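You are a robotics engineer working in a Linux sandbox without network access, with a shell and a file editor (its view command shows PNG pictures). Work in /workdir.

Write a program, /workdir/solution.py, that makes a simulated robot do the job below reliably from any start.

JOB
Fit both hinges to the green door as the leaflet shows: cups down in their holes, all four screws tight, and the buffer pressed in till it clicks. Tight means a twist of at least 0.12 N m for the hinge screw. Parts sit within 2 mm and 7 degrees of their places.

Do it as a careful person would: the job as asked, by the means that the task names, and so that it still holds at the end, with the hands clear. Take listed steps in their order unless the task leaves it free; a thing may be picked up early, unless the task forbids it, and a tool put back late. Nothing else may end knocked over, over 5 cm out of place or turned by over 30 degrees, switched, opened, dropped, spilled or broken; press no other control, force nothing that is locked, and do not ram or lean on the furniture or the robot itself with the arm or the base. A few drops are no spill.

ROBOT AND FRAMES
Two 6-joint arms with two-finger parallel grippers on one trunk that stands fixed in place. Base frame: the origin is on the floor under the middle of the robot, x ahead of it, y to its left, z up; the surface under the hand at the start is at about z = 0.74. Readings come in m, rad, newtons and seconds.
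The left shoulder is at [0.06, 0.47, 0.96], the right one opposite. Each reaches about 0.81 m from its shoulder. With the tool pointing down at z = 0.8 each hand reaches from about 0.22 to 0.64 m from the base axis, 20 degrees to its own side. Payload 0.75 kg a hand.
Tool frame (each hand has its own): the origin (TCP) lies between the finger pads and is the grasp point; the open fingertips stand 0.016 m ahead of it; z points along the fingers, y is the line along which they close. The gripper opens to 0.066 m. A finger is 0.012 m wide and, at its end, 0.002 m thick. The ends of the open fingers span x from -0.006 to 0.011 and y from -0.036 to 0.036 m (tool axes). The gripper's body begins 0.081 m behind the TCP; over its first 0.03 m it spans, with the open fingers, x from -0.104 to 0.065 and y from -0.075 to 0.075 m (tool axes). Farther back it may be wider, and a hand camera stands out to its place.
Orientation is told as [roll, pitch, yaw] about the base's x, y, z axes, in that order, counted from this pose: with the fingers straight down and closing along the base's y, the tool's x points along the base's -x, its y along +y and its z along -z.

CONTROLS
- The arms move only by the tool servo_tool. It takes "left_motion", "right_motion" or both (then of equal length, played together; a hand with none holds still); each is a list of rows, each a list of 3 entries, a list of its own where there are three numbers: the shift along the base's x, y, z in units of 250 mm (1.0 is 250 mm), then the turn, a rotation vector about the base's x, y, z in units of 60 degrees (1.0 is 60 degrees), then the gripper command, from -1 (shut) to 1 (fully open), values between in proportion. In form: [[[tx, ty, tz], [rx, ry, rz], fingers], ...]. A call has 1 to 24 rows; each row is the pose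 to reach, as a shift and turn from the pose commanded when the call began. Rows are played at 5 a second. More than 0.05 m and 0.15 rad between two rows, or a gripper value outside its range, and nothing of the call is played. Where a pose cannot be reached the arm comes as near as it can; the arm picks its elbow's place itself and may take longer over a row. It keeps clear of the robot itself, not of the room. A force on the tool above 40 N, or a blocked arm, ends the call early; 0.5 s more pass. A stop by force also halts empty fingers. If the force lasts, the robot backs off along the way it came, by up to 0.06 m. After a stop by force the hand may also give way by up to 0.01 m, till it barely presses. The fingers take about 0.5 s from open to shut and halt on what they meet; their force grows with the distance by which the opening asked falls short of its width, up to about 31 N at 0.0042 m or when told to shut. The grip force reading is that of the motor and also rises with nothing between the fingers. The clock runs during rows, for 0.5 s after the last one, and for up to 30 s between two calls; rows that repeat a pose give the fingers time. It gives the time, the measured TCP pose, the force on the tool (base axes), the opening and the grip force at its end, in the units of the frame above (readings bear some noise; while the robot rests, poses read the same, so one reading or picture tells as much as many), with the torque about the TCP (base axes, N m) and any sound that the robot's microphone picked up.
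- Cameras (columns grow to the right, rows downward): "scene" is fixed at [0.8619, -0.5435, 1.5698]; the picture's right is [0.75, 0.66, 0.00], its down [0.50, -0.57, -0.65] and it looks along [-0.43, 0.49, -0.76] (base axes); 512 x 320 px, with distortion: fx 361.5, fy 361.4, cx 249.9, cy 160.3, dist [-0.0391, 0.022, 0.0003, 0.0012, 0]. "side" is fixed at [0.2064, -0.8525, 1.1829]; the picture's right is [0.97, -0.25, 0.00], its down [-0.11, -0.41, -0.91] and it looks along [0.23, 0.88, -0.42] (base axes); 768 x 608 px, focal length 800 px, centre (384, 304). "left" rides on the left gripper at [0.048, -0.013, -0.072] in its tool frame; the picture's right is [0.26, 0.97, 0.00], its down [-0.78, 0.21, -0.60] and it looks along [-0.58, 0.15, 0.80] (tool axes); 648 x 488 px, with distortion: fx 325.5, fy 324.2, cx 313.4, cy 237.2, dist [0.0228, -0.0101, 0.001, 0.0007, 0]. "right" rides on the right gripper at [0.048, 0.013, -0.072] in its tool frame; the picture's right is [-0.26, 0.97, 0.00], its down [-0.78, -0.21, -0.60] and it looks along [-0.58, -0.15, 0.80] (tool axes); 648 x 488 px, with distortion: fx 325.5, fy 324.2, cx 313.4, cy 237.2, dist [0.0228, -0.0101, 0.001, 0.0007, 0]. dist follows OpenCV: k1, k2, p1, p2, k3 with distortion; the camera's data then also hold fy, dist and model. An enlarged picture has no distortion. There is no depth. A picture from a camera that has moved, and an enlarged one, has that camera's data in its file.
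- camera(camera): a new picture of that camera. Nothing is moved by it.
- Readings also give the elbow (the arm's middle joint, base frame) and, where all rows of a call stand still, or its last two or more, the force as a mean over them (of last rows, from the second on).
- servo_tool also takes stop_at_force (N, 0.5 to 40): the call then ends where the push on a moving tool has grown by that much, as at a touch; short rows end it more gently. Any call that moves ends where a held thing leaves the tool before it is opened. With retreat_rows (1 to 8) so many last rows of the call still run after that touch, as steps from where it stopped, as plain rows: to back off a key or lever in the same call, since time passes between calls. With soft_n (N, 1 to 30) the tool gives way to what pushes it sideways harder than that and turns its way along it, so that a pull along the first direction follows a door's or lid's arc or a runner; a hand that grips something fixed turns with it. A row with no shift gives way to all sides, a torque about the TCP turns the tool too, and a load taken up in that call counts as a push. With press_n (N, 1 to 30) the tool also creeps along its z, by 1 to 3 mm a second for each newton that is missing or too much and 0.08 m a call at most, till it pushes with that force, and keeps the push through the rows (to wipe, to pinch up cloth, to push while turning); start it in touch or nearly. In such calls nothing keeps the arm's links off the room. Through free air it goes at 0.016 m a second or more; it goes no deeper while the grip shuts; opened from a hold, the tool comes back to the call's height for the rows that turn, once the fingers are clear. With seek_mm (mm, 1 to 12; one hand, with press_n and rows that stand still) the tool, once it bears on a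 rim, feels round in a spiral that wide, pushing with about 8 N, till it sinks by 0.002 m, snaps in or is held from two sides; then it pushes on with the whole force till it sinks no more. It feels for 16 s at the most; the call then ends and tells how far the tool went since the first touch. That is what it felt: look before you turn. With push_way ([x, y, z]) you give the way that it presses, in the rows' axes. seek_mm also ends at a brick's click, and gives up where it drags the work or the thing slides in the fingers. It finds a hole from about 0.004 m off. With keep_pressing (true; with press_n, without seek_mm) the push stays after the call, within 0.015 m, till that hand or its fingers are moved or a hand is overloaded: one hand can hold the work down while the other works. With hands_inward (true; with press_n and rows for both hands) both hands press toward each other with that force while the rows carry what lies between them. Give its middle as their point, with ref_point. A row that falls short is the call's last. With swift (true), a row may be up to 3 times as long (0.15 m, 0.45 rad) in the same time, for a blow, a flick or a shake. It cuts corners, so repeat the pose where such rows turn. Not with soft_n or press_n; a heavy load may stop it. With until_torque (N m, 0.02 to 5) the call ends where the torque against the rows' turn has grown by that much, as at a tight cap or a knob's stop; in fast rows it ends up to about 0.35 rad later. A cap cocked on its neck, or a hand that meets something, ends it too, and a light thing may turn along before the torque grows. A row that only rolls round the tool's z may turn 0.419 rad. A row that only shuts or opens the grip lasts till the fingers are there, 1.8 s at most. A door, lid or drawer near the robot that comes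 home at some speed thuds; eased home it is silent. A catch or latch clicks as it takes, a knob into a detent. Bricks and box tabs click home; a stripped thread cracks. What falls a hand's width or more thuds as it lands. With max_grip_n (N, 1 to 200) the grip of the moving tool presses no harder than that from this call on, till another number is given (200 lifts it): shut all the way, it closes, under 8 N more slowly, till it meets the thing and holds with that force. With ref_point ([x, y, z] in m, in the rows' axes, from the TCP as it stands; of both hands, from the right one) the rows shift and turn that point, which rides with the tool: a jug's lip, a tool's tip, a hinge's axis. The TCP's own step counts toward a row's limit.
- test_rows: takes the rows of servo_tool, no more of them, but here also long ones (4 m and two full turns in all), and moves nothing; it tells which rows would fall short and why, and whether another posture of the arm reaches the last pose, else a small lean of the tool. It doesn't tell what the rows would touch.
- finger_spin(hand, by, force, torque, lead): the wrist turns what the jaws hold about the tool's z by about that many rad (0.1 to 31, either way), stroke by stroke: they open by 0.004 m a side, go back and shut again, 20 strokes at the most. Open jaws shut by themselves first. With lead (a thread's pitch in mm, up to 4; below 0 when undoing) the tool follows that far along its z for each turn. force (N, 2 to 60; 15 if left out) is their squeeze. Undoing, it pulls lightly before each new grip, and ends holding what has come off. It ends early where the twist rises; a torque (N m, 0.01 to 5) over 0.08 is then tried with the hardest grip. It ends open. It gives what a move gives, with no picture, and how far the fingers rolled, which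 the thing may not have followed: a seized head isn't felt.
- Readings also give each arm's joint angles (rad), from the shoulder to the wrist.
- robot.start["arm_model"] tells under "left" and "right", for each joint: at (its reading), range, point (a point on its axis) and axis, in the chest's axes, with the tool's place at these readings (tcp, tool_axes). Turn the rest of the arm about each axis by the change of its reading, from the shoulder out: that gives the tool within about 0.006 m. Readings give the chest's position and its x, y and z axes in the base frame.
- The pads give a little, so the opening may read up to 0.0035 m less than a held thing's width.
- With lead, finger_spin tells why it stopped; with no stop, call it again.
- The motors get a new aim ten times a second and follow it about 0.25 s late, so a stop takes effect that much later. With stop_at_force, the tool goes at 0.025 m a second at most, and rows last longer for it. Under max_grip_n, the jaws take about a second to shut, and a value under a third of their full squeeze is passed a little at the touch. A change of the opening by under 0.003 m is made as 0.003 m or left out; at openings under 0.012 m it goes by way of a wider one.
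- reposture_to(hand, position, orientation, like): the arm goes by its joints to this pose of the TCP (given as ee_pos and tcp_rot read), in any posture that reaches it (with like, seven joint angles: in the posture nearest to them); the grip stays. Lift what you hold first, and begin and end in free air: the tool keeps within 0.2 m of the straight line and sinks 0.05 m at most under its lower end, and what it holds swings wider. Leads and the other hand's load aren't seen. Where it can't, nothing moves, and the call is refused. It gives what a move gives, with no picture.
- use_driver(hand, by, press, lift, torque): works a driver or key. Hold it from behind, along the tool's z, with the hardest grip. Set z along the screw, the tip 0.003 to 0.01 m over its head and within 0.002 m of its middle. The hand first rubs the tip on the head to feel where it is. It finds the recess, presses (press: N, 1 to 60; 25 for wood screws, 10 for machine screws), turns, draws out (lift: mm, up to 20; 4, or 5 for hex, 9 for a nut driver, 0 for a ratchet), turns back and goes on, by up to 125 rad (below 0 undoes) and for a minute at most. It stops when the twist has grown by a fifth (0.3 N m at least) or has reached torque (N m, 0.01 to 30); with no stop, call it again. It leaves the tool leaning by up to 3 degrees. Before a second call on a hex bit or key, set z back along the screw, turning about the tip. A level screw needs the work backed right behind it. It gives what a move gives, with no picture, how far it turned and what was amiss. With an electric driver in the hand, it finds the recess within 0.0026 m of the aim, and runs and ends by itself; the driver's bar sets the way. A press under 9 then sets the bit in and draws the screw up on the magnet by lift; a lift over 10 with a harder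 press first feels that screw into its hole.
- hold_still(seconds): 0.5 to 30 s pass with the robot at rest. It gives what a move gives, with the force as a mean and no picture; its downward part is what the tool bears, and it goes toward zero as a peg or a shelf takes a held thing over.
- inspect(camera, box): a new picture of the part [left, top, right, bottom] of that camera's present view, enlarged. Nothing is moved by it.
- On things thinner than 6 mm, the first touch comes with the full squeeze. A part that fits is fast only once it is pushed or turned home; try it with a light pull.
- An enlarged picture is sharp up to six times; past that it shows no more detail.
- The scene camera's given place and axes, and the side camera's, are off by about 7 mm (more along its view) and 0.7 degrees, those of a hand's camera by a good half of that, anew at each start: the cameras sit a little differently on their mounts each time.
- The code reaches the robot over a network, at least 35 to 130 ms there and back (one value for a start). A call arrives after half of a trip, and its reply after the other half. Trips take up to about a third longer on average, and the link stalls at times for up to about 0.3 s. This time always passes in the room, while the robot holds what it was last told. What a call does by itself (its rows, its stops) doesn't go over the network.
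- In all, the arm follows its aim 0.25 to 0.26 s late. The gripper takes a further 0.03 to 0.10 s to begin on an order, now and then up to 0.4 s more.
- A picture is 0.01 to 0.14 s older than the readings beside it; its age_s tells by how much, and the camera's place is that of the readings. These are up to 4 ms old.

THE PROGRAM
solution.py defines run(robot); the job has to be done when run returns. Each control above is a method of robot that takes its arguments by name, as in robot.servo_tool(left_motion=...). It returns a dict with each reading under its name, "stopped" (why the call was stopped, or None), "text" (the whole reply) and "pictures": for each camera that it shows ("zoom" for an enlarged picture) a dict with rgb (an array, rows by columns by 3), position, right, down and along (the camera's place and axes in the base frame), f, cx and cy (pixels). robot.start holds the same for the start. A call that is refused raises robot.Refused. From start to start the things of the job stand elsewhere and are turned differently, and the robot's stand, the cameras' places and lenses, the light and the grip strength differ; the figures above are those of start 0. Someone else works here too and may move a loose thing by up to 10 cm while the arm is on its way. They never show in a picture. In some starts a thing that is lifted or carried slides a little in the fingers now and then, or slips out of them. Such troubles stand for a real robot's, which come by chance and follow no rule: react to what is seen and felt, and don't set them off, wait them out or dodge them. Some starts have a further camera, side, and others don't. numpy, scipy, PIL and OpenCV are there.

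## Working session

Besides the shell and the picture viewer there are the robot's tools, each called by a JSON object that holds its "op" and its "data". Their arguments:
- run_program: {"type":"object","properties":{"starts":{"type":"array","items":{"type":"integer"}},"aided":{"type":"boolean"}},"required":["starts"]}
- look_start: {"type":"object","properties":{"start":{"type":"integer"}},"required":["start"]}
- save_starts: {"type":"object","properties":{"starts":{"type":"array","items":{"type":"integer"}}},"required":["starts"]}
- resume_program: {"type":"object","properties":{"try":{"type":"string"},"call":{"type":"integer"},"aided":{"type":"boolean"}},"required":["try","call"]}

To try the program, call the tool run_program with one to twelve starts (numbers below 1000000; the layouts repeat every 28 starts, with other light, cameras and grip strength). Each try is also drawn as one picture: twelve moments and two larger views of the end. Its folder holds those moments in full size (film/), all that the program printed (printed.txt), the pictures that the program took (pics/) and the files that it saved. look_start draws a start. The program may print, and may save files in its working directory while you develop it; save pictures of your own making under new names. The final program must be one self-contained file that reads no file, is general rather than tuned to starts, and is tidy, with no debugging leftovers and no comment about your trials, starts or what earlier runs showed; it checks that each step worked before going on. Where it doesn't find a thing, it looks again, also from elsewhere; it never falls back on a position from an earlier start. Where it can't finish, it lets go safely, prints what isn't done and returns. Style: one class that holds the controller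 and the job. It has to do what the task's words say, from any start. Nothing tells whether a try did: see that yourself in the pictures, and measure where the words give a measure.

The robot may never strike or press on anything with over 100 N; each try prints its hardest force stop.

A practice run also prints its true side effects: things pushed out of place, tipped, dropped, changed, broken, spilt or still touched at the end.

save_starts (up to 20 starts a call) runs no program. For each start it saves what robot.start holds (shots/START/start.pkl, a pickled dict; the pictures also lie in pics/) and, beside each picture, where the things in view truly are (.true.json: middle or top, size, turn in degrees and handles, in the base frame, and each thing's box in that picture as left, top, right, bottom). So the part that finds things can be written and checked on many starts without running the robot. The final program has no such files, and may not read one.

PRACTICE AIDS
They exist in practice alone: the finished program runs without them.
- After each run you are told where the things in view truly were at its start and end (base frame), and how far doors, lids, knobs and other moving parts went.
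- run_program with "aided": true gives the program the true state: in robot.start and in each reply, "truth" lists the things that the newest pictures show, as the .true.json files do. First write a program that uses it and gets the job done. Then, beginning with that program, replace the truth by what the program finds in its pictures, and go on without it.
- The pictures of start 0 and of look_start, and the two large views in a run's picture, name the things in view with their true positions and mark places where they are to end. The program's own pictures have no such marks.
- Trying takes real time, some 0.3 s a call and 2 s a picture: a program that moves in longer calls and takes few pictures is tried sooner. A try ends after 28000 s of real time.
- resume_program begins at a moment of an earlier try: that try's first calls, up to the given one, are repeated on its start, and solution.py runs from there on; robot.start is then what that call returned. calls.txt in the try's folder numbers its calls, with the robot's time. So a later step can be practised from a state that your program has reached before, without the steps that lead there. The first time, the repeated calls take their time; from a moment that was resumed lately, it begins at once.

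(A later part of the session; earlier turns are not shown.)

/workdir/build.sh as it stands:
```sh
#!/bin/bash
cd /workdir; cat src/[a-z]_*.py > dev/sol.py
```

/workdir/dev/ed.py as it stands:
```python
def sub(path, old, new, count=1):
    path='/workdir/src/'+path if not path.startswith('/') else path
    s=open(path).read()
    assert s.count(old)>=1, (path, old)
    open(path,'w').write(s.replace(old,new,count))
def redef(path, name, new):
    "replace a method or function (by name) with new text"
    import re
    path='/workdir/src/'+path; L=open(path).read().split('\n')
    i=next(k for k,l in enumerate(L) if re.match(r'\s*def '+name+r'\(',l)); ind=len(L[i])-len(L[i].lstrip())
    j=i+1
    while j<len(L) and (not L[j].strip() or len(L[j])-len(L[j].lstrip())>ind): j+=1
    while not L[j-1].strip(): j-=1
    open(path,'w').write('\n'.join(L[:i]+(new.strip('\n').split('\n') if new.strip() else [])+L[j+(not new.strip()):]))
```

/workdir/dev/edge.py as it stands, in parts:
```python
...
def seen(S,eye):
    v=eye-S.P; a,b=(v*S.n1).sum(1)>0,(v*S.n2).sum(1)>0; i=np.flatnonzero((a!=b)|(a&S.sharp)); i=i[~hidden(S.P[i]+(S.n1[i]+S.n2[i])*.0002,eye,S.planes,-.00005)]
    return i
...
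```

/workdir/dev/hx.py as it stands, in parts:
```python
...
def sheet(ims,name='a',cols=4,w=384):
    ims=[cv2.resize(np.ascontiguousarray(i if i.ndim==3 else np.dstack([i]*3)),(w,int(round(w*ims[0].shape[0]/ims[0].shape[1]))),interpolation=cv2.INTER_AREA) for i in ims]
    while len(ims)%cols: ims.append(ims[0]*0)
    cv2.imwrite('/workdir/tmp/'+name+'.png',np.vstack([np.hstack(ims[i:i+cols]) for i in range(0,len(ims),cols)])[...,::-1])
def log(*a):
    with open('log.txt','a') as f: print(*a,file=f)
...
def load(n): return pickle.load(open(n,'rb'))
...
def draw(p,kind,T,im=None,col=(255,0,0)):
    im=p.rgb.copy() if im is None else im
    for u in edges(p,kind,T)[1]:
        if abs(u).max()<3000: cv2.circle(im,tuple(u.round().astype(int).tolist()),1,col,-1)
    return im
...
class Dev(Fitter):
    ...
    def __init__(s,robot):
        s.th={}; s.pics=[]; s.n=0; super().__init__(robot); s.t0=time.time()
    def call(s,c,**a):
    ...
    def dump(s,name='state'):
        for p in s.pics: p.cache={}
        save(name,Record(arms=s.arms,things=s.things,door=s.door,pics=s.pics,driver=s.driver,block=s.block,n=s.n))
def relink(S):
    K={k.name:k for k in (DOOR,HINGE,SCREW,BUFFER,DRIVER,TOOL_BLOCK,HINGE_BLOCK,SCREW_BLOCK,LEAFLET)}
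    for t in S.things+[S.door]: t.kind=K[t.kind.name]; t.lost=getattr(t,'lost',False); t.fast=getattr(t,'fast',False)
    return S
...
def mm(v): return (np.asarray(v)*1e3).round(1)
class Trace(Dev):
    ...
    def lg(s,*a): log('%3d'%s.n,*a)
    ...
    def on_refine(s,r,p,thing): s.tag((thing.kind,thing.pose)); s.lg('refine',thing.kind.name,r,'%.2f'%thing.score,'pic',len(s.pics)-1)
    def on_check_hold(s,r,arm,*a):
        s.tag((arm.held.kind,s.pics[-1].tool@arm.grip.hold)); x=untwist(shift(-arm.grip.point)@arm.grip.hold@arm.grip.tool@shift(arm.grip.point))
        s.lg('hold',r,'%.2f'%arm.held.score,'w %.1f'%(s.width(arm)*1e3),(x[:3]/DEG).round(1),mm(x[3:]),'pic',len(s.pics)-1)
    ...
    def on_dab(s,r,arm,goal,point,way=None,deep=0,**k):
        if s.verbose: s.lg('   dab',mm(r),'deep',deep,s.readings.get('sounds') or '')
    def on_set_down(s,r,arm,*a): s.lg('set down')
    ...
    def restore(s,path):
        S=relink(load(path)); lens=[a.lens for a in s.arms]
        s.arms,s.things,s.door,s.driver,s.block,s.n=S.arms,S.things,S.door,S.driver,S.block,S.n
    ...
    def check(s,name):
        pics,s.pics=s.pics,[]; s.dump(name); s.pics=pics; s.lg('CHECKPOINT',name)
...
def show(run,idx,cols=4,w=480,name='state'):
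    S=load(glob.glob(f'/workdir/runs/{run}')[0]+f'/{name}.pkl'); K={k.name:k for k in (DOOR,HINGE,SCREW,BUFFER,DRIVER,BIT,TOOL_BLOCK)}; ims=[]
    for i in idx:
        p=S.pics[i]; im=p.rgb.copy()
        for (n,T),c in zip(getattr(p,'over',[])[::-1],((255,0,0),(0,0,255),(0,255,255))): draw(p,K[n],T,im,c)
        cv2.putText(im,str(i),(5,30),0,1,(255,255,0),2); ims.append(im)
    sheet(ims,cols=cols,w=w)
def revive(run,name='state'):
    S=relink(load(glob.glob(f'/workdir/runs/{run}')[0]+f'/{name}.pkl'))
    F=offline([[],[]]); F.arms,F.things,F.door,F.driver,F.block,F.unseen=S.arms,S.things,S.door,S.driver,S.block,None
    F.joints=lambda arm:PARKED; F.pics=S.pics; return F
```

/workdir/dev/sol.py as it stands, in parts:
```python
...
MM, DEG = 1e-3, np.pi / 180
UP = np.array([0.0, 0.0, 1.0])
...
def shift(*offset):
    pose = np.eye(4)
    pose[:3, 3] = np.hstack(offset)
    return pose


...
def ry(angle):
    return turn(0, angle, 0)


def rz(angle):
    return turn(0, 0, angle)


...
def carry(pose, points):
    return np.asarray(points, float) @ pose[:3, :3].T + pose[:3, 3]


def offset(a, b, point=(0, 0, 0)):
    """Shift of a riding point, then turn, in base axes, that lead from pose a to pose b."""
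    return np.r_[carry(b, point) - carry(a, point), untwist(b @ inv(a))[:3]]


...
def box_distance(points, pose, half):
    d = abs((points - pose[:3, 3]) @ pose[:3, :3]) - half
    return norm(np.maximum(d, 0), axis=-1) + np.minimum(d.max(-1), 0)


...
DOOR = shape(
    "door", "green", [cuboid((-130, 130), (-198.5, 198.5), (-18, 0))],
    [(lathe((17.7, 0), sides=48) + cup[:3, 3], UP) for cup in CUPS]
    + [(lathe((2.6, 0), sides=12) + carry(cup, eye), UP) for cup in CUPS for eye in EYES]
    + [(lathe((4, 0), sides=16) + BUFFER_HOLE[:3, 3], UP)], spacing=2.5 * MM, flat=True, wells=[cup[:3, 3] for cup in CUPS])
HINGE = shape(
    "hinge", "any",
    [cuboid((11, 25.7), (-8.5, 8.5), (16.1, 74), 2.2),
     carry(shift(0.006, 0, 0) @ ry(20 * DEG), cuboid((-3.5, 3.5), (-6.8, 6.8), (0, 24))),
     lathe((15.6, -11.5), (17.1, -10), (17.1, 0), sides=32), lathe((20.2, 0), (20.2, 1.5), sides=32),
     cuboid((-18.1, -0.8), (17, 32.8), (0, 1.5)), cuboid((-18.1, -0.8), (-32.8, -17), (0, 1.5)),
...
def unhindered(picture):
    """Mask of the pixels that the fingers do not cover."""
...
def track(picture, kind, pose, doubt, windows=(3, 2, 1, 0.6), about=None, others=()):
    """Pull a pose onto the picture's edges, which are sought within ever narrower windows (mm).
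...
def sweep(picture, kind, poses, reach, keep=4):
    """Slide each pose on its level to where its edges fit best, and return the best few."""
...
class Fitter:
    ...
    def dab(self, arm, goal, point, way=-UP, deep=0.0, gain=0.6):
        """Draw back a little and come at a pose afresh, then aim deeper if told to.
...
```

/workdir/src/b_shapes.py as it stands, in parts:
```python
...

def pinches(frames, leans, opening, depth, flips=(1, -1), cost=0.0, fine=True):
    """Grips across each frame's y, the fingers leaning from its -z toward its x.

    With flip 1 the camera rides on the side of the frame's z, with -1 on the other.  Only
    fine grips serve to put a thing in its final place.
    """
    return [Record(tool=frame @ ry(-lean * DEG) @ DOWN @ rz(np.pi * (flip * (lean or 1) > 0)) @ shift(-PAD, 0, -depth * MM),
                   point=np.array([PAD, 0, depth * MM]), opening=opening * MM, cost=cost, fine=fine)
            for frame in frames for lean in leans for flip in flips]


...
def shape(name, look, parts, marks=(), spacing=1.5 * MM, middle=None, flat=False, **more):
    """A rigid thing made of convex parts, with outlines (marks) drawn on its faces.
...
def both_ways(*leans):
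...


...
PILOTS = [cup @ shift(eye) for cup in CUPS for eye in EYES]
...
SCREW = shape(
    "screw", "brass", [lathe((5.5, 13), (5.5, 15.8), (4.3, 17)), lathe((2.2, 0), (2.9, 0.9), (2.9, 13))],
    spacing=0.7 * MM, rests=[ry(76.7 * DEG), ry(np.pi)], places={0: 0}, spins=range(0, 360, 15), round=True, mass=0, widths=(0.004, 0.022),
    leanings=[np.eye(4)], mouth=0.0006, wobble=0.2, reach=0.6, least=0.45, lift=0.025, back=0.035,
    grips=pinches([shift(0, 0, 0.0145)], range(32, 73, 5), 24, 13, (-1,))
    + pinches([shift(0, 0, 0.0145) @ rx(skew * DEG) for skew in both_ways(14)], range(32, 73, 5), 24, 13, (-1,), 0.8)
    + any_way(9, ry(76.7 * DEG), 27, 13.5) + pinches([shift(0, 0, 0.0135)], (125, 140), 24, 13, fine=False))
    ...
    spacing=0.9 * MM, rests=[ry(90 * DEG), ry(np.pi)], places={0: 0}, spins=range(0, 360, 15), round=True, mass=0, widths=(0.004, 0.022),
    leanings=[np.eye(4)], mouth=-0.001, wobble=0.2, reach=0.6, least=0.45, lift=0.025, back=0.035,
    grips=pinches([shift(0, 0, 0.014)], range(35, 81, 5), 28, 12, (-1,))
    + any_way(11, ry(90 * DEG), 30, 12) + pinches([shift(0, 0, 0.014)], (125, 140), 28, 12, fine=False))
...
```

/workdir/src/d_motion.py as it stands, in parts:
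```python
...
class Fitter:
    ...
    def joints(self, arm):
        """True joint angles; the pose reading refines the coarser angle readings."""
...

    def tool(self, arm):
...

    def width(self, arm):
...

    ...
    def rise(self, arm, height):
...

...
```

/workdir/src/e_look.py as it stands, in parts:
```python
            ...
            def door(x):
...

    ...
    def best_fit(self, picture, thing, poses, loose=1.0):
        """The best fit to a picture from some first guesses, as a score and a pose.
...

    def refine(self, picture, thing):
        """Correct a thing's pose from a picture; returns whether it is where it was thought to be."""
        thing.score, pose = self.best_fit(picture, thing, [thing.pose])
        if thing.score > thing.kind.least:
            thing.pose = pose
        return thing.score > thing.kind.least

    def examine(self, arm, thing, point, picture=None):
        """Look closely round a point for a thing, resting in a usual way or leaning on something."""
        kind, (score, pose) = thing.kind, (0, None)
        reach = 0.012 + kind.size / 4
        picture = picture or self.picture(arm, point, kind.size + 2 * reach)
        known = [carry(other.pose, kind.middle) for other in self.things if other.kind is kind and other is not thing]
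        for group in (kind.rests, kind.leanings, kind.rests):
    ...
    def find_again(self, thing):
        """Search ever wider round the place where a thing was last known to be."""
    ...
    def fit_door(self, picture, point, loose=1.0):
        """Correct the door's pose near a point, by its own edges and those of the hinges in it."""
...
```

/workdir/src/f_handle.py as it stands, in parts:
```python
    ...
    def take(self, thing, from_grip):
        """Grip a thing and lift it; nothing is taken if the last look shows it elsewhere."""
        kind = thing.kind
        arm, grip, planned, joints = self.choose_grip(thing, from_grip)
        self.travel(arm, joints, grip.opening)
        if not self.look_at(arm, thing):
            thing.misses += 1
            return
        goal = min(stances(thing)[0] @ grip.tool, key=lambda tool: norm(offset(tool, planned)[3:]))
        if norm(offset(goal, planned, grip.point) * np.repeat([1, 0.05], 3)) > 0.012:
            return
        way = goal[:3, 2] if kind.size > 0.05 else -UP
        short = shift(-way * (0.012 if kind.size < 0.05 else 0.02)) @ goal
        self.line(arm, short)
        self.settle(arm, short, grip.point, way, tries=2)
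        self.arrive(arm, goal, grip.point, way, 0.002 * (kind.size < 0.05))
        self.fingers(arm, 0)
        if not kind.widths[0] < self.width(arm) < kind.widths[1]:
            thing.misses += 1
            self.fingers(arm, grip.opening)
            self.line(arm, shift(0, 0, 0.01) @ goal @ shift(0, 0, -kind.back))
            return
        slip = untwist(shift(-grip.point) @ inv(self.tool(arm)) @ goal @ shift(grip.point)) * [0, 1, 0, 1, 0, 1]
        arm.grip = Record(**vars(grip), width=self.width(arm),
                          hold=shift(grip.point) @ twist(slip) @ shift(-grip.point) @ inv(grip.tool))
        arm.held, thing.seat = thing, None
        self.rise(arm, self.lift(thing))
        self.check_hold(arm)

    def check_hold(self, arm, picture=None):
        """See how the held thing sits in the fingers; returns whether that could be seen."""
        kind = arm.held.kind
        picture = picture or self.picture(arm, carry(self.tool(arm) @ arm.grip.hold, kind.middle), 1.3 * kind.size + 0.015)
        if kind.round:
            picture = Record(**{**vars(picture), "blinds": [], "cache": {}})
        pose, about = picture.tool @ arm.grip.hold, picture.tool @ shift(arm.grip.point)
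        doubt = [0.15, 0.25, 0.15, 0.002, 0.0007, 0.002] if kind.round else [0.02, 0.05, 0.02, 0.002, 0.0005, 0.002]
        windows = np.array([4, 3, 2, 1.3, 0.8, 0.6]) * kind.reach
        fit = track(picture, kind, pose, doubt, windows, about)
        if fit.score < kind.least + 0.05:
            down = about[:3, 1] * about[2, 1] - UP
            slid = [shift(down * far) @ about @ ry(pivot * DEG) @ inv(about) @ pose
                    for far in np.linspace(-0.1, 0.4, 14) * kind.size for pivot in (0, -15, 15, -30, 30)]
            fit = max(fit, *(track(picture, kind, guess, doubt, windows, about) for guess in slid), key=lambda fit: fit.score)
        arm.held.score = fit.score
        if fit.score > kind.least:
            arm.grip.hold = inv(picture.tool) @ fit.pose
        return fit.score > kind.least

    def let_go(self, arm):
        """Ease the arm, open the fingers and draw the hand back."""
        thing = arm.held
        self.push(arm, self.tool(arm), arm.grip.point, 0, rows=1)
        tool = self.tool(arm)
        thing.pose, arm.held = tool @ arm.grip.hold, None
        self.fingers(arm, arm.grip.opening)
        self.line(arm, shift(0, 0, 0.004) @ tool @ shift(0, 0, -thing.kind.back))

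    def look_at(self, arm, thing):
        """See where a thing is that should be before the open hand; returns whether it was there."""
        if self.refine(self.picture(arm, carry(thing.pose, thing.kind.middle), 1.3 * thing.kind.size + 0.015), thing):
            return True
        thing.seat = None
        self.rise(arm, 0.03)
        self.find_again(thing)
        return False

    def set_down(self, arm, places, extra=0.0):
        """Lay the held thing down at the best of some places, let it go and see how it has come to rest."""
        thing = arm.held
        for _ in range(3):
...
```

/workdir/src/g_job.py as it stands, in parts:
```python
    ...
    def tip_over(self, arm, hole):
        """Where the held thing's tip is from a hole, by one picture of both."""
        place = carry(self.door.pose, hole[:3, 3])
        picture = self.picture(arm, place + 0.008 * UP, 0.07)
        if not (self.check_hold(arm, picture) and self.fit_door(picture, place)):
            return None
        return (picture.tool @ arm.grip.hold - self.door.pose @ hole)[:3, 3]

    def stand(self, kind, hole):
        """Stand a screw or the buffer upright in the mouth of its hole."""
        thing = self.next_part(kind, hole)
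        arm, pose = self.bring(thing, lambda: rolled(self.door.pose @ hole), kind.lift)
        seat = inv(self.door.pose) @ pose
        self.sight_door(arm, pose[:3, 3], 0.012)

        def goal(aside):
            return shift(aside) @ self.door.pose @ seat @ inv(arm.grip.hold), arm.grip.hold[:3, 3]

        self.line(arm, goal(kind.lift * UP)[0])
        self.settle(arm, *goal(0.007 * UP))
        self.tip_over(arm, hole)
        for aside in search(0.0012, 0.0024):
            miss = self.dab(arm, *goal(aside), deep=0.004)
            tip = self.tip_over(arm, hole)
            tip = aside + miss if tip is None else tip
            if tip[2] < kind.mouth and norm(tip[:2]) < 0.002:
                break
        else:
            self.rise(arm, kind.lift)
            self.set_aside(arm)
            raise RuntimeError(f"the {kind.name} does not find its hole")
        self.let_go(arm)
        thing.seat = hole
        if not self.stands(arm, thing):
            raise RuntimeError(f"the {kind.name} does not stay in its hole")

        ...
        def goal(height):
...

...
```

```bash
cd /workdir; cat runs/036_start9/log.txt | cut -c1-230; ls runs | tail -3
```

```text
124 examine hinge [411. 116. 775.] True 0.64
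124 grip hinge left fine z [ 1.    0.   -0.09] x [-0.1  0.  -1. ] q [0.7 0.5 1.6 0.1 0.9 2.4]
129 refine hinge True 0.49 pic 1
131    dab [ 0.3 -0.3  0.6] deep 0 
Traceback (most recent call last):
  File "<string>", line 12, in run
  File "<string>", line 6, in tries
  File "/workdir/dev/sol.py", line 1589, in fit_hinge
    arm, pose = self.bring(hinge, lambda: [self.door.pose @ cup], HINGE.lift)
                ~~~~~~~~~~^^^^^^^^^^^^^^^^^^^^^^^^^^^^^^^^^^^^^^^^^^^^^^^^^^^
  File "/workdir/dev/sol.py", line 1468, in bring
    self.take(thing, self.prospects(thing, targets(), lift)[2])
    ~~~~~~~~~^^^^^^^^^^^^^^^^^^^^^^^^^^^^^^^^^^^^^^^^^^^^^^^^^^
  File "/workdir/dev/sol.py", line 1382, in take
    self.arrive(arm, goal, grip.point, way, 0.002 * (kind.size < 0.05))
    ~~~~~~~~~~~^^^^^^^^^^^^^^^^^^^^^^^^^^^^^^^^^^^^^^^^^^^^^^^^^^^^^^^^
  File "/workdir/dev/sol.py", line 893, in arrive
    miss = self.dab(arm, goal, point, way, deep)
  File "/workdir/dev/hx.py", line 66, in g
    r=f(s,*a,**k); getattr(s,'on_'+n)(r,*a,**k); return r
  File "/workdir/dev/sol.py", line 876, in dab
    self.play(arm, [clear] * 2 * (deep > 0) + [back, back] + [aim + ahead * depth for depth in depths])
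                   ~~~~~~~~~~~~^~~~~~~~~~~~
TypeError: can't multiply sequence by non-int of type 'numpy.bool'

131 calls 17.723487854003906 307.6
034_start129
035_start9
036_start9
```

```bash
cd /workdir/dev; python - <<'E'
from ed import *
sub('d_motion.py','[clear] * 2 * (deep > 0) + [back, back]','([clear, clear] if deep else []) + [back, back]')
E
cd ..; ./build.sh
```

```text
(no output)
```

{"op": "resume_program", "data": {"try": "035_start9", "call": 122, "aided": true}}

```text
start 9: the program ran to its end; ended at 482 s after 99 calls; force stops 0; side effects: none; picture: runs/037_start9/film.png
truly, at the start (base frame, m): concealed hinge middle [0.367, 0.286, 0.783], turned 100.0 degrees; concealed hinge middle [0.511, 0.436, 0.783], turned 157.0 degrees; hinge screw middle [0.469, -0.432, 0.744], turned 95.0 degrees; hinge screw middle [0.402, -0.437, 0.744], turned -177.0 degrees; hinge screw middle [0.335, -0.115, 0.744], turned 168.0 degrees; hinge screw middle [0.513, -0.386, 0.744], turned -54.0 degrees; door buffer middle [0.421, -0.222, 0.748], turned 171.0 degrees; screw block middle [0.445, -0.3, 0.749], turned -90.0 degrees; electric cross screwdriver middle [0.675, -0.316, 0.899], turned -84.0 degrees; way bar (green end pushed in: it drives in; red: o middle [0.67, -0.316, 0.848], slid to 0.005 (shut -0.005, open 0.005); wall unit door middle [0.505, 0.0, 0.749], turned -90.0 degrees; cross screwdriver middle [0.684, -0.399, 0.841], turned -84.0 degrees; electric cross screwdriver shaft middle [0.676, -0.316, 0.795], turned to -0.0 degrees (shut 0.0, open 360.0); tool block middle [0.68, -0.358, 0.775], turned -84.0 degrees
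truly, at the end (base frame, m): concealed hinge middle [0.615, -0.114, 0.789], turned -89.0 degrees; concealed hinge middle [0.614, 0.115, 0.789], turned -90.0 degrees; hinge screw middle [0.469, -0.432, 0.744], turned 95.0 degrees; hinge screw middle [0.402, -0.437, 0.744], turned -177.0 degrees; hinge screw middle [0.335, -0.115, 0.744], turned 168.0 degrees; hinge screw middle [0.603, -0.138, 0.766], turned -133.0 degrees; door buffer middle [0.421, -0.222, 0.748], turned 171.0 degrees; electric cross screwdriver shaft middle [0.676, -0.316, 0.795], turned to -0.0 degrees (shut 0.0, open 360.0); way bar (green end pushed in: it drives in; red: o middle [0.67, -0.316, 0.848], slid to 0.005 (shut -0.005, open 0.005); screw block middle [0.445, -0.3, 0.749], turned -90.0 degrees; wall unit door middle [0.504, 0.001, 0.749], turned -90.0 degrees; electric cross screwdriver middle [0.675, -0.316, 0.899], turned -84.0 degrees; tool block middle [0.68, -0.358, 0.775], turned -84.0 degrees; cross screwdriver middle [0.684, -0.399, 0.841], turned -84.0 degrees; leaflet middle [0.845, 0.07, 0.873], turned -88.0 degrees; hinge block middle [0.515, 0.31, 0.749], turned -90.0 degrees
truly, parts that move: way bar (green end pushed in: it drives in; red: o slides from -5 (shut) to 5 (open) mm: 5 at the start, 5 to 5 on the way, 5 at the end; electric cross screwdriver shaft turns from 0 (shut) to 360 (open) degrees: -0 at the start, -0 to -0 on the way, -0 at the end
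```

```bash
cd /workdir; cat runs/037_start9/log.txt | cut -c1-230
```

```text
124 examine hinge [411. 116. 775.] True 0.64
124 grip hinge left fine z [ 1.    0.   -0.09] x [-0.1  0.  -1. ] q [0.7 0.5 1.6 0.1 0.9 2.4]
129 refine hinge True 0.58 pic 1
131    dab [-1.5  0.7 -0.6] deep 0 
132    dab [-1.5  1.  -3.5] deep 0 
133    dab [ 2.7 -2.7  2.5] deep 0.0 
134    dab [2.2 0.3 2.2] deep 0.0 
135    dab [ 1.2 -0.8  0.8] deep 0.0 
138 hold False 0.36 w 17.2 [ 0.  -0.2  0. ] [-1.7  0.   1.1] pic 2
141 hold True 0.38 w 17.2 [-0.1 15.2 -0.3] [ 1.4 -0.3 -3.5] pic 3
143 hold True 0.52 w 17.2 [-2.1 14.5  0.2] [ 8.3  1.7 42. ] pic 4
145 hold False 0.34 w 17.2 [-2.1 14.5  0.2] [ 8.3  1.7 42. ] pic 5
147    dab [ 0.5 -0.7 -1.2] deep 0 
148    dab [ 0.1  0.1 -2.4] deep 0.003 
152 refine hinge False 0.27 pic 6
156 examine hinge [411. 112. 775.] True 0.62
156 set down
156 grip hinge right fine z [ 0.82  0.   -0.57] x [0.6 0.  0.8] q [ 1.4  0.9  1.2 -1.2  0.9  0.8]
162 refine hinge True 0.58 pic 8
164    dab [-0.6  0.5  0.1] deep 0 
165    dab [ 0.   0.5 -0.9] deep 0 
166    dab [ 2.1 -0.4 -0.5] deep 0.0 
167    dab [-0.4 -0.   0.1] deep 0.0 
170 hold False 0.32 w 17.2 [-0.  0.  0.] [ 0.7 -0.   0.2] pic 9
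173 hold False 0.34 w 17.2 [-0.  0.  0.] [ 0.7 -0.   0.2] pic 10
175 door True 0.88 [503.1   1.9] 0.77 pic 11
177    dab [ 0.6  0.1 -0.3] deep 0 
178    dab [3.4 1.5 4.8] deep 0.007 
179    dab [-1.2  0.2 -3.8] deep 0.007 
180    dab [-1.8  0.4 -5.7] deep 0.007 
187 door True 0.63 [502.6   2.1] 0.65 pic 12
187 seated True 0.67 [-0.2 -0.4  0.4] [ 0.2 -0.4  0. ] [([0.615, -0.114, 0.789], -89.0, 0), ([0.614, 0.115, 0.789], -90.0, 0), ([0.504, 0.0, 0.749], -90.0, 0)]
187 CHECKPOINT c2
187 grip screw right fine z [ 0.53  0.   -0.85] x [-0.8  0.  -0.5] q [ 0.4  0.5  2.3 -2.4  0.5 -0.3]
190 refine screw False 0.21 pic 13
194 examine screw [ 515. -383.  743.] True 0.85
194 grip screw right fine z [ 0.88  0.   -0.47] x [-0.5  0.  -0.9] q [ 0.2  0.4  1.9 -0.2  0.5 -2.7]
197 refine screw True 0.78 pic 15
199    dab [-2.5  0.4 -0.8] deep 0 
200    dab [-0.5 -1.3  0.1] deep 0 
201    dab [ 2.8  1.2 -0.3] deep 0.002 
202    dab [-0.1 -0.1 -1. ] deep 0.002 
205 hold True 0.52 w 9.4 [ 0.  -0.5  0.6] [-0.4  0.2 -0.4] pic 16
208 hold True 0.58 w 9.4 [ 0.5 -1.7  0.1] [-0.5  0.3 -0.3] pic 17
210 door True 0.47 [504.9   4.5] 0.31 pic 18
212    dab [-0.9 -1.2 -1.1] deep 0 
213    dab [0.1 1.7 0. ] deep 0 
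214    dab [-0.   1.3  2.3] deep 0 
215 hold True 0.55 w 9.4 [ 0.9  0.4 -1. ] [-0.4  0.2 -0.3] pic 19
215 door True 0.51 [504.    3.4] 0.48 pic 19
215 tip [0.5 1.3 8. ] ([0.603, -0.136, 0.774], 1)
216    dab [0.4 0.2 0.3] deep 0.004 
217 hold True 0.51 w 9.4 [  3.6 -34.7  -3.7] [1.1 0.  0.4] pic 20
217 door False 0.35 [504.    3.4] 0.48 pic 20
217 tip None ([0.603, -0.138, 0.766], 0)
221 door True 0.54 [503.5   3.9] 1.07 pic 21
221 stands True 0.58 [-0.5  0.6] [ 0.1 -0.  -0.4] ([0.603, -0.138, 0.766], 0) pic 21
221 CHECKPOINT c3
221 calls 198.50999999046326 481.5
```

```bash
cd /workdir/dev; python -c "
from hx import *
show('037_start9',[2,3,4,6,9,10,13,16,18,19,20,21])
"
```

```text
(no output)
```

View /workdir/tmp/a.png

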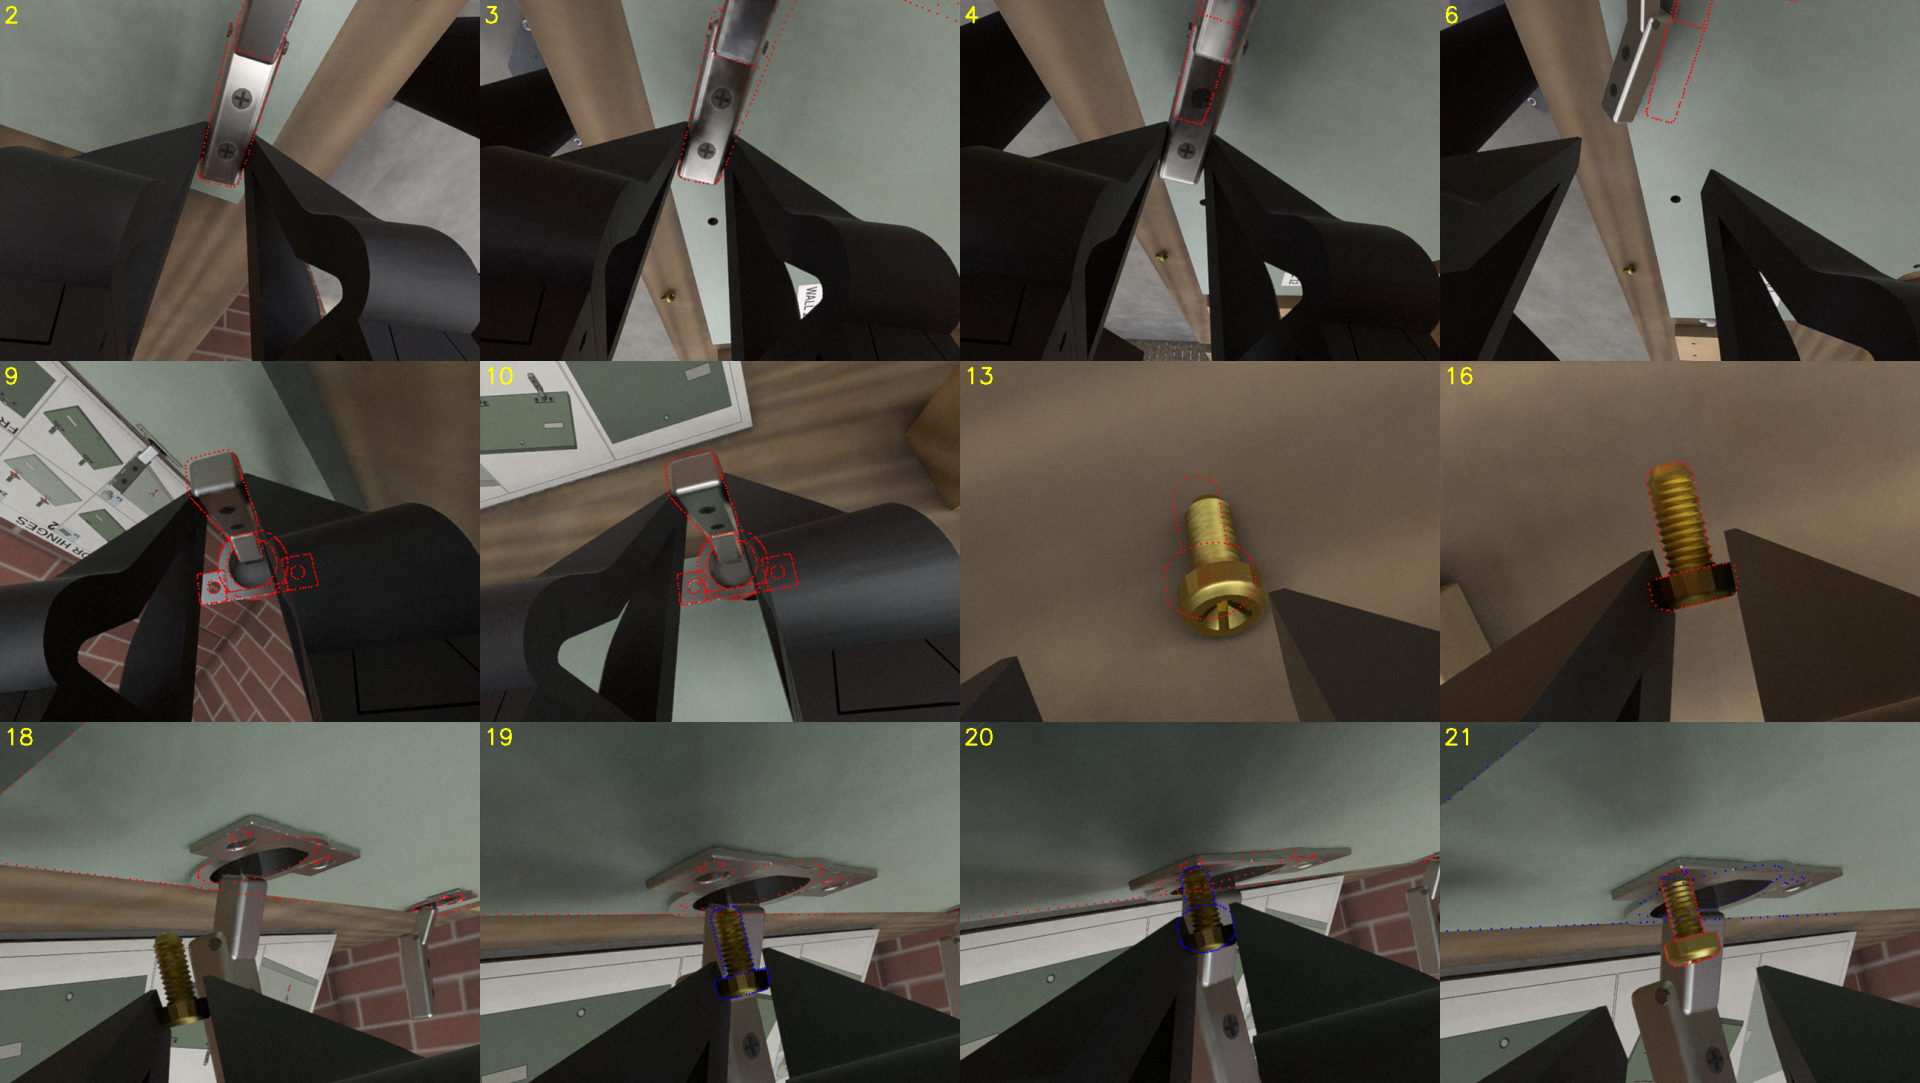

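```bash
cd /workdir/dev; python - <<'E'
from ed import *
redef('f_handle.py','check_hold','''
    def check_hold(self, arm, picture=None):
        """See how the held thing sits in the fingers; returns whether that could be seen.

        In a picture of its own, a thing that fits much worse than at first is sought where it may have slid.
        """
        kind, grip, search_wide = arm.held.kind, arm.grip, picture is None
        picture = picture or self.picture(arm, carry(self.tool(arm) @ grip.hold, kind.middle), 1.3 * kind.size + 0.015)
        if kind.round:
            picture = Record(**{**vars(picture), "blinds": [], "cache": {}})
        pose, about = picture.tool @ grip.hold, picture.tool @ shift(grip.point)
        doubt = [0.1, 0.1, 0.1, 0.002, 0.0007, 0.001] if kind.round else [0.02, 0.05, 0.02, 0.002, 0.0005, 0.002]
        windows = np.array([4, 3, 2, 1.3, 0.8, 0.6]) * kind.reach
        fit = track(picture, kind, pose, doubt, windows, about)
        if search_wide and fit.score < 0.7 * grip.first_score:
            down = about[:3, 1] * about[2, 1] - UP
            guesses = [shift(down * far) @ about @ ry(pivot * DEG) @ inv(about) @ pose
                       for far in np.linspace(-0.1, 0.45, 15) * kind.size for pivot in both_ways(0, 15, 30)[1:]]
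            slid = max((track(picture, kind, guess, doubt, windows, about) for guess in guesses
                        if min(box_distance(about[:3, 3], guess @ at, half) for at, half in kind.boxes) < 0.005),
                       key=lambda fit: fit.score, default=fit)
            if slid.score > max(0.8 * grip.first_score, fit.score + 0.15):
                fit = slid
        arm.held.score = fit.score
        grip.first_score = grip.first_score or max(fit.score, 0.35)
        if fit.score > max(0.55 * grip.first_score, 0.3):
            grip.hold = inv(picture.tool) @ fit.pose
            return True
        return False
''')
sub('f_handle.py','width=self.width(arm),','width=self.width(arm), first_score=0,')
redef('f_handle.py','look_at','''
    def look_at(self, arm, thing):
        """See where a thing is that should be before the open hand; returns whether it was there."""
        middle = carry(thing.pose, thing.kind.middle)
        picture = self.picture(arm, middle, 1.3 * thing.kind.size + 0.02)
        if self.refine(picture, thing):
            return True
        thing.seat = None
        self.rise(arm, 0.03)
        self.find_again(thing)
        return False
''')
redef('e_look.py','refine','''
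    def refine(self, picture, thing):
        """Correct a thing's pose from a picture; returns whether it is about where it was thought to be."""
        kind, pivot = thing.kind, shift(carry(thing.pose, thing.kind.middle))
        thing.score, pose = self.best_fit(picture, thing, [thing.pose])
        if thing.score < kind.least + 0.15:
            poses = [pivot @ rz(angle * DEG) @ inv(pivot) @ thing.pose for angle in both_ways(0, 8, 16)[1:]]
            thing.score, pose = max((thing.score, pose), self.best_fit(picture, thing, sweep(picture, kind, poses, 0.01, 3)),
                                    key=lambda fit: fit[0])
        if thing.score > kind.least:
            thing.pose = pose
        return thing.score > kind.least
''')
sub('b_shapes.py','''cost=0.0, fine=True):''','''cost=0.0, fine=True, slant=0.0):''')
sub('b_shapes.py','opening=opening * MM, cost=cost, fine=fine)','opening=opening * MM, cost=cost + slant * abs(lean), fine=fine)')
sub('b_shapes.py','range(32, 73, 5), 24, 13, (-1,))','range(32, 73, 5), 24, 13, (-1,), -0.6, slant=0.02)')
sub('b_shapes.py','range(32, 73, 5), 24, 13, (-1,), 0.8)','range(32, 73, 5), 24, 13, (-1,), 0.2, slant=0.02)')
sub('b_shapes.py','range(35, 81, 5), 28, 12, (-1,))','range(35, 81, 5), 28, 12, (-1,), -0.6, slant=0.02)')
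sub('b_shapes.py','mouth=0.0006','mouth=0.0011')
sub('b_shapes.py','mouth=-0.001','mouth=-0.0004')
sub('g_job.py','if tip[2] < kind.mouth and norm(tip[:2]) < 0.002:','if tip[2] + 0.6 * norm(tip[:2]) < kind.mouth:')
sub('g_job.py','''        picture = self.picture(arm, place + 0.008 * UP, 0.07)
        if not (self.check_hold(arm, picture) and self.fit_door(picture, place)):
            return None
''','''        picture = self.picture(arm, place + 0.008 * UP, 0.07)
        self.check_hold(arm, picture)
        self.fit_door(picture, place, 0.5)
''')
sub('g_job.py','''            miss = self.dab(arm, *goal(aside), deep=0.004)
            tip = self.tip_over(arm, hole)
            tip = aside + miss if tip is None else tip
''','''            self.dab(arm, *goal(aside), deep=0.004)
            tip = self.tip_over(arm, hole)
''')
sub('/workdir/dev/hx.py',"        if s.verbose: s.lg('   dab'","        s.dabs.append((arm.name,goal,np.array(point),way,deep,k.get('gain',.6),r,arm.trim.copy(),s.joints(arm),arm.held and arm.held.kind.name,s.n))\n        if s.verbose: s.lg('   dab'")
sub('/workdir/dev/hx.py',"s.th={}; s.pics=[];","s.th={}; s.dabs=[]; s.pics=[];")
sub('/workdir/dev/hx.py',"block=s.block,n=s.n)","block=s.block,n=s.n,dabs=s.dabs,drawn=s.drawn)")
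E
cd ..; ./build.sh; cat > dev/exp.py <<'E'
from hx import *
def run(robot):
    F=Trace(robot)
    def tries(f,*a):
        for k in range(2):
            try: return f(*a)
            except RuntimeError as e: F.lg('FAIL',e)
    try:
        F.restore('/workdir/runs/037_start9/c3.pkl')
        tries(F.stand,SCREW,PILOTS[1]); F.check('c4')
        tries(F.drive,PILOTS[0]); F.check('c5')
        tries(F.drive,PILOTS[1]); F.check('c6')
    except Exception: log(traceback.format_exc()[-1200:])
    log(F.n,'calls',time.time()-F.t0,F.readings['t']); F.dump()
E
tail -1 runs/037_start9/calls.txt | cut -c1-100
```

```text
221 481.5 s inspect
```

{"op": "resume_program", "data": {"try": "037_start9", "call": 221, "aided": true}}

```text
start 9: the program ran to its end; ended at 568 s after 55 calls; force stops 0; side effects: dr tools power is still touched; picture: runs/038_start9/film.png
truly, at the start (base frame, m): concealed hinge middle [0.367, 0.286, 0.783], turned 100.0 degrees; concealed hinge middle [0.511, 0.436, 0.783], turned 157.0 degrees; hinge screw middle [0.469, -0.432, 0.744], turned 95.0 degrees; hinge screw middle [0.402, -0.437, 0.744], turned -177.0 degrees; hinge screw middle [0.335, -0.115, 0.744], turned 168.0 degrees; hinge screw middle [0.513, -0.386, 0.744], turned -54.0 degrees; door buffer middle [0.421, -0.222, 0.748], turned 171.0 degrees; screw block middle [0.445, -0.3, 0.749], turned -90.0 degrees; electric cross screwdriver middle [0.675, -0.316, 0.899], turned -84.0 degrees; way bar (green end pushed in: it drives in; red: o middle [0.67, -0.316, 0.848], slid to 0.005 (shut -0.005, open 0.005); wall unit door middle [0.505, 0.0, 0.749], turned -90.0 degrees; cross screwdriver middle [0.684, -0.399, 0.841], turned -84.0 degrees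; electric cross screwdriver shaft middle [0.676, -0.316, 0.795], turned to -0.0 degrees (shut 0.0, open 360.0); tool block middle [0.68, -0.358, 0.775], turned -84.0 degrees
truly, at the end (base frame, m): concealed hinge middle [0.612, -0.116, 0.789], turned -90.0 degrees; concealed hinge middle [0.614, 0.114, 0.789], turned -90.0 degrees; hinge screw middle [0.469, -0.432, 0.744], turned 95.0 degrees; hinge screw middle [0.402, -0.437, 0.744], turned -177.0 degrees; hinge screw middle [0.462, -0.058, 0.762], turned 20.0 degrees; hinge screw middle [0.6, -0.14, 0.755], turned 100.0 degrees; door buffer middle [0.421, -0.222, 0.748], turned 171.0 degrees; electric cross screwdriver middle [0.601, -0.136, 0.936], turned -71.0 degrees; way bar (green end pushed in: it drives in; red: o middle [0.597, -0.139, 0.886], slid to 0.005 (shut -0.005, open 0.005); electric cross screwdriver shaft middle [0.603, -0.138, 0.832], turned to -1995.4 degrees (shut 0.0, open 360.0); wall unit door middle [0.503, -0.001, 0.749], turned -90.0 degrees; tool block middle [0.68, -0.358, 0.775], turned -84.0 degrees; cross screwdriver middle [0.684, -0.399, 0.841], turned -84.0 degrees; screw block middle [0.445, -0.3, 0.749], turned -90.0 degrees; leaflet middle [0.845, 0.07, 0.873], turned -88.0 degrees; hinge block middle [0.515, 0.31, 0.749], turned -90.0 degrees
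truly, parts that move: way bar (green end pushed in: it drives in; red: o slides from -5 (shut) to 5 (open) mm: 5 at the start, 5 to 5 on the way, 5 at the end; electric cross screwdriver shaft turns from 0 (shut) to 360 (open) degrees: -0 at the start, -1995.5 to 0.4 on the way, -1995.4 at the end
```

```bash
cd /workdir; cat runs/038_start9/log.txt | cut -c1-200
```

```text
221 grip screw right fine z [ 0.84  0.   -0.54] x [-0.5  0.  -0.8] q [0.9 0.9 1.1 0.1 1.5 0.2]
224 refine screw True 0.80 pic 0
226    dab [ 0.1 -0.1 -0.4] deep 0 
227    dab [-0.1  0.5 -0.7] deep 0.002 
230 hold True 0.55 w 9.7 [ 0.1 -0.   0.3] [ 1.6  0.2 -0.2] pic 1
233 hold True 0.44 w 9.7 [ 0.5  0.2 -0.1] [ 1.7  0.3 -0.2] pic 2
235 door False 0.00 [503.5   3.9] 1.07 pic 3
235 FAIL the door is not where it was
237 hold True 0.48 w 9.7 [ 0.8  0.4 -0.6] [ 1.4  0.3 -0. ] pic 4
239 door False 0.00 [503.5   3.9] 1.07 pic 5
239 FAIL the door is not where it was
239 CHECKPOINT c4
241 hold True 0.57 w 9.7 [ 1.3  0.4 -1.2] [1.4 0.4 0.1] pic 6
243    dab [-1.4 -1.1 -1.2] deep 0 
244    dab [ 0.7  0.1 -0.3] deep 0.003 
248 refine screw True 0.73 pic 7
248 set down
248 grip driver right fine z [ 0.97  0.   -0.26] x [0.3 0.  1. ] q [ 0.5  0.6  1.8  0.9 -0.7  2.5]
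251 refine driver True 0.71 pic 8
253    dab [-0.6  1.5 -2.6] deep 0 
254    dab [ 0.7 -0.5  0.8] deep 0 
255    dab [-1.1 -1.7  1.3] deep 0.0 
256    dab [ 0.2 -0.3 -0.2] deep 0.0 
259 hold True 0.45 w 43.7 [2.8 1.1 0.2] [-2.1  2.1 -0.4] pic 9
261 hold True 0.71 w 43.7 [ 3.8  0.8 -0.6] [-1.2  2.5 -0.9] pic 10
262    dab [ 0.4  2.1 -2.8] deep 0 
263    dab [-0.9 -1.7 -0.3] deep 0 
264 aim True bit 0.50 screw 0.59 [-1.9  2.6 17.5] pic 11
265    dab [ 0.3  0.3 -0.6] deep 0 
266 aim True bit 0.62 screw 0.55 [0.1 0.5 8.5] pic 12
267    dab [-0.3 -0.8 -1.7] deep 0.003 
268    bear 14 sank 1.3 [-0.9 -1.2 -3. ] F [2.8, 2.3, 3.4] []
269    bear 18 sank 1.1 [-1.7 -1.3 -4.1] F [1.6, 1.4, 5.1] []
270    bear 22 sank 2.3 [-3.1 -1.2 -6.4] F [0.8, 1.0, 8.2] []
271    bear 26 sank 3.8 [ -3.4  -1.1 -10.2] F [1.8, 1.0, 10.0] []
272    bear 30 sank 3.8 [ -2.6  -1.4 -14. ] F [-1.0, -0.3, 13.7] ['heard: click']
273    bear 30 sank 0.1 [ -1.8  -1.7 -14. ] F [0.1, -0.4, 15.2] []
274    bear 30 sank 0.0 [ -1.8  -1.7 -14. ] F [0.3, -1.0, 15.0] []
275    bear 0 sank -0.1 [ -1.7  -1.4 -14. ] F [-0.9, -2.2, -2.5] []
276 CHECKPOINT c5
Traceback (most recent call last):
  File "<string>", line 12, in run
  File "<string>", line 6, in tries
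  File "/workdir/dev/sol.py", line 1696, in drive
    arm, pose = self.bring(self.driver, lambda: rolled(shift(carry(screw.pose, RECESS) - 0.006 * UP)), DRIVER.lift + 0.006)
                ~~~~~~~~~~^^^^^^^^^^^^^^^^^^^^^^^^^^^^^^^^^^^^^^^^^^^^^^^^^^^^^^^^^^^^^^^^^^^^^^^^^^^^^^^^^^^^^^^^^^^^^^^^^
  File "/workdir/dev/sol.py", line 1486, in bring
    cost, pose, joints = self.choose_pose(arm, targets(), lift, 0 if arm.grip.fine else np.inf)
                                               ~~~~~~~^^
  File "/workdir/dev/sol.py", line 1696, in <lambda>
    arm, pose = self.bring(self.driver, lambda: rolled(shift(carry(screw.pose, RECESS) - 0.006 * UP)), DRIVER.lift + 0.006)
                                                                   ^^^^^^^^^^
AttributeError: 'NoneType' object has no attribute 'pose'

276 calls 98.49303150177002 568.0
```

```bash
cd /workdir/dev; python -c "
from hx import *
show('038_start9',[1,3,5,8,9,10,11,12])
"
```

```text
(no output)
```

View /workdir/tmp/a.png

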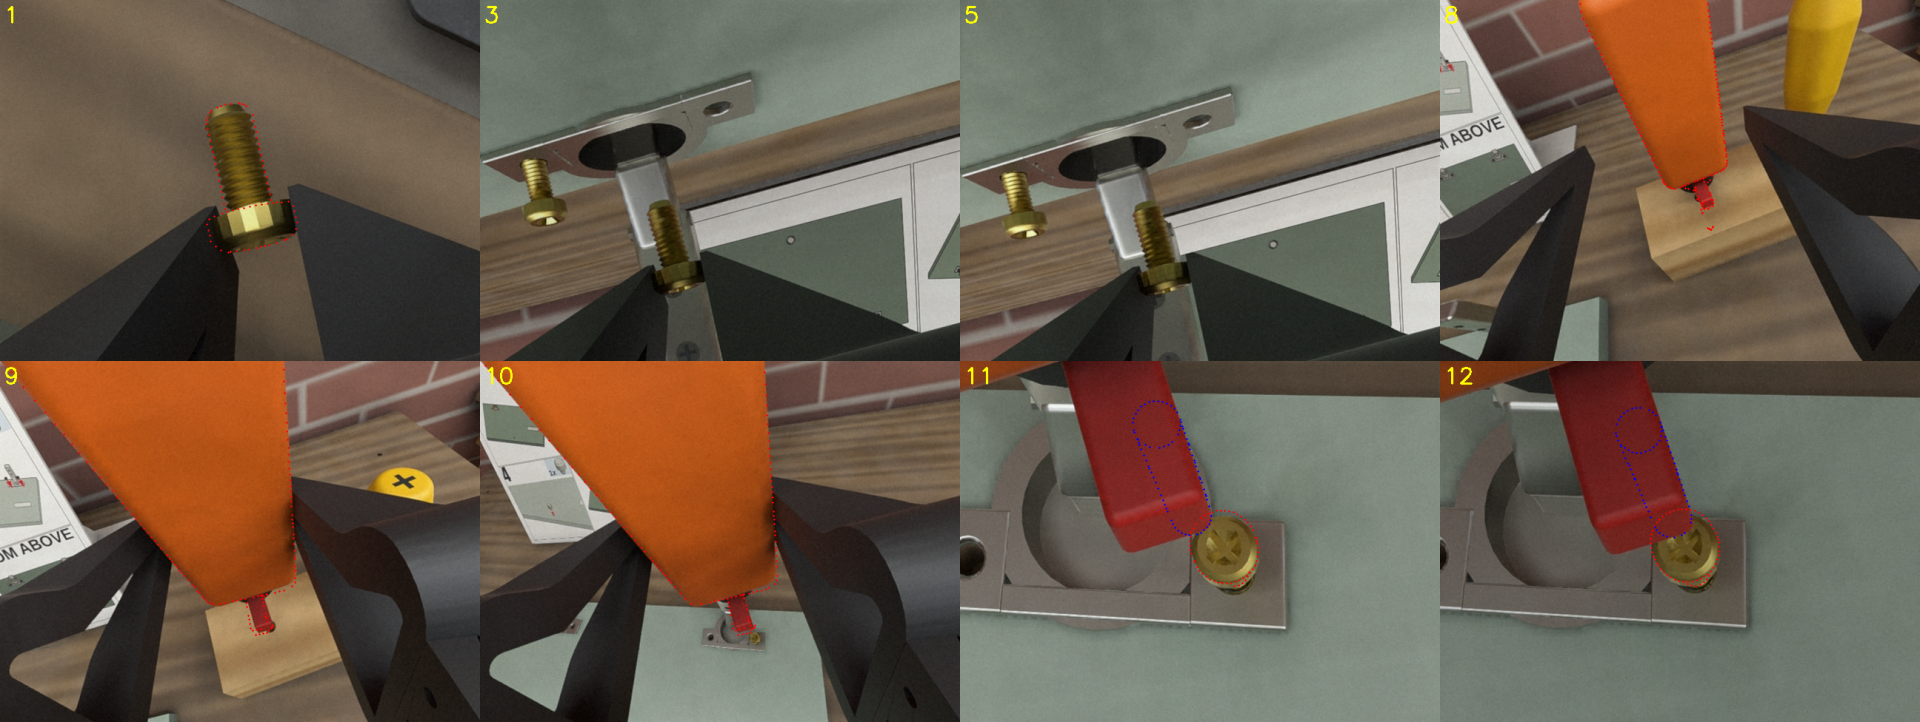

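```bash
cd /workdir/dev; cat > t6.py <<'E'
from hx import *
F=revive('038_start9'); C=relink(load('/workdir/runs/037_start9/c3.pkl')); F.things,F.door=C.things,C.door
for a in F.arms: a.held=None
p=F.pics[3]; hinges=[t.seat for t in F.things if t.kind is HINGE]
t0=time.time()
whole = shape("door", "any", DOOR.parts + [carry(seat, part) for seat in hinges for part in HINGE.parts],DOOR.marks + [(carry(seat, line), up) for seat in hinges for line, up in HINGE.marks],0.001, flat=True)
print(time.time()-t0,len(whole.points),F.door.pose[2,3])
ims=[draw(p,whole,F.door.pose)]
point=(F.door.pose@PILOTS[1])[:3,3]
fit=track(p,whole,F.door.pose,np.r_[1e-4,1e-4,.012,.004,.004,.0008],[5,3.5,2,1.2,.7],shift(point)); print(fit.score,fit.count,mm(offset(F.door.pose,fit.pose,PILOTS[1][:3,3])))
ims.append(draw(p,whole,fit.pose)); ims.append((unhindered(p)*255).astype(np.uint8)); sheet(ims,cols=3,w=640)
E
python t6.py
```

```text
0.49115824699401855 8588 0.7576176002770328
0 0 [0. 0. 0. 0. 0. 0.]
```

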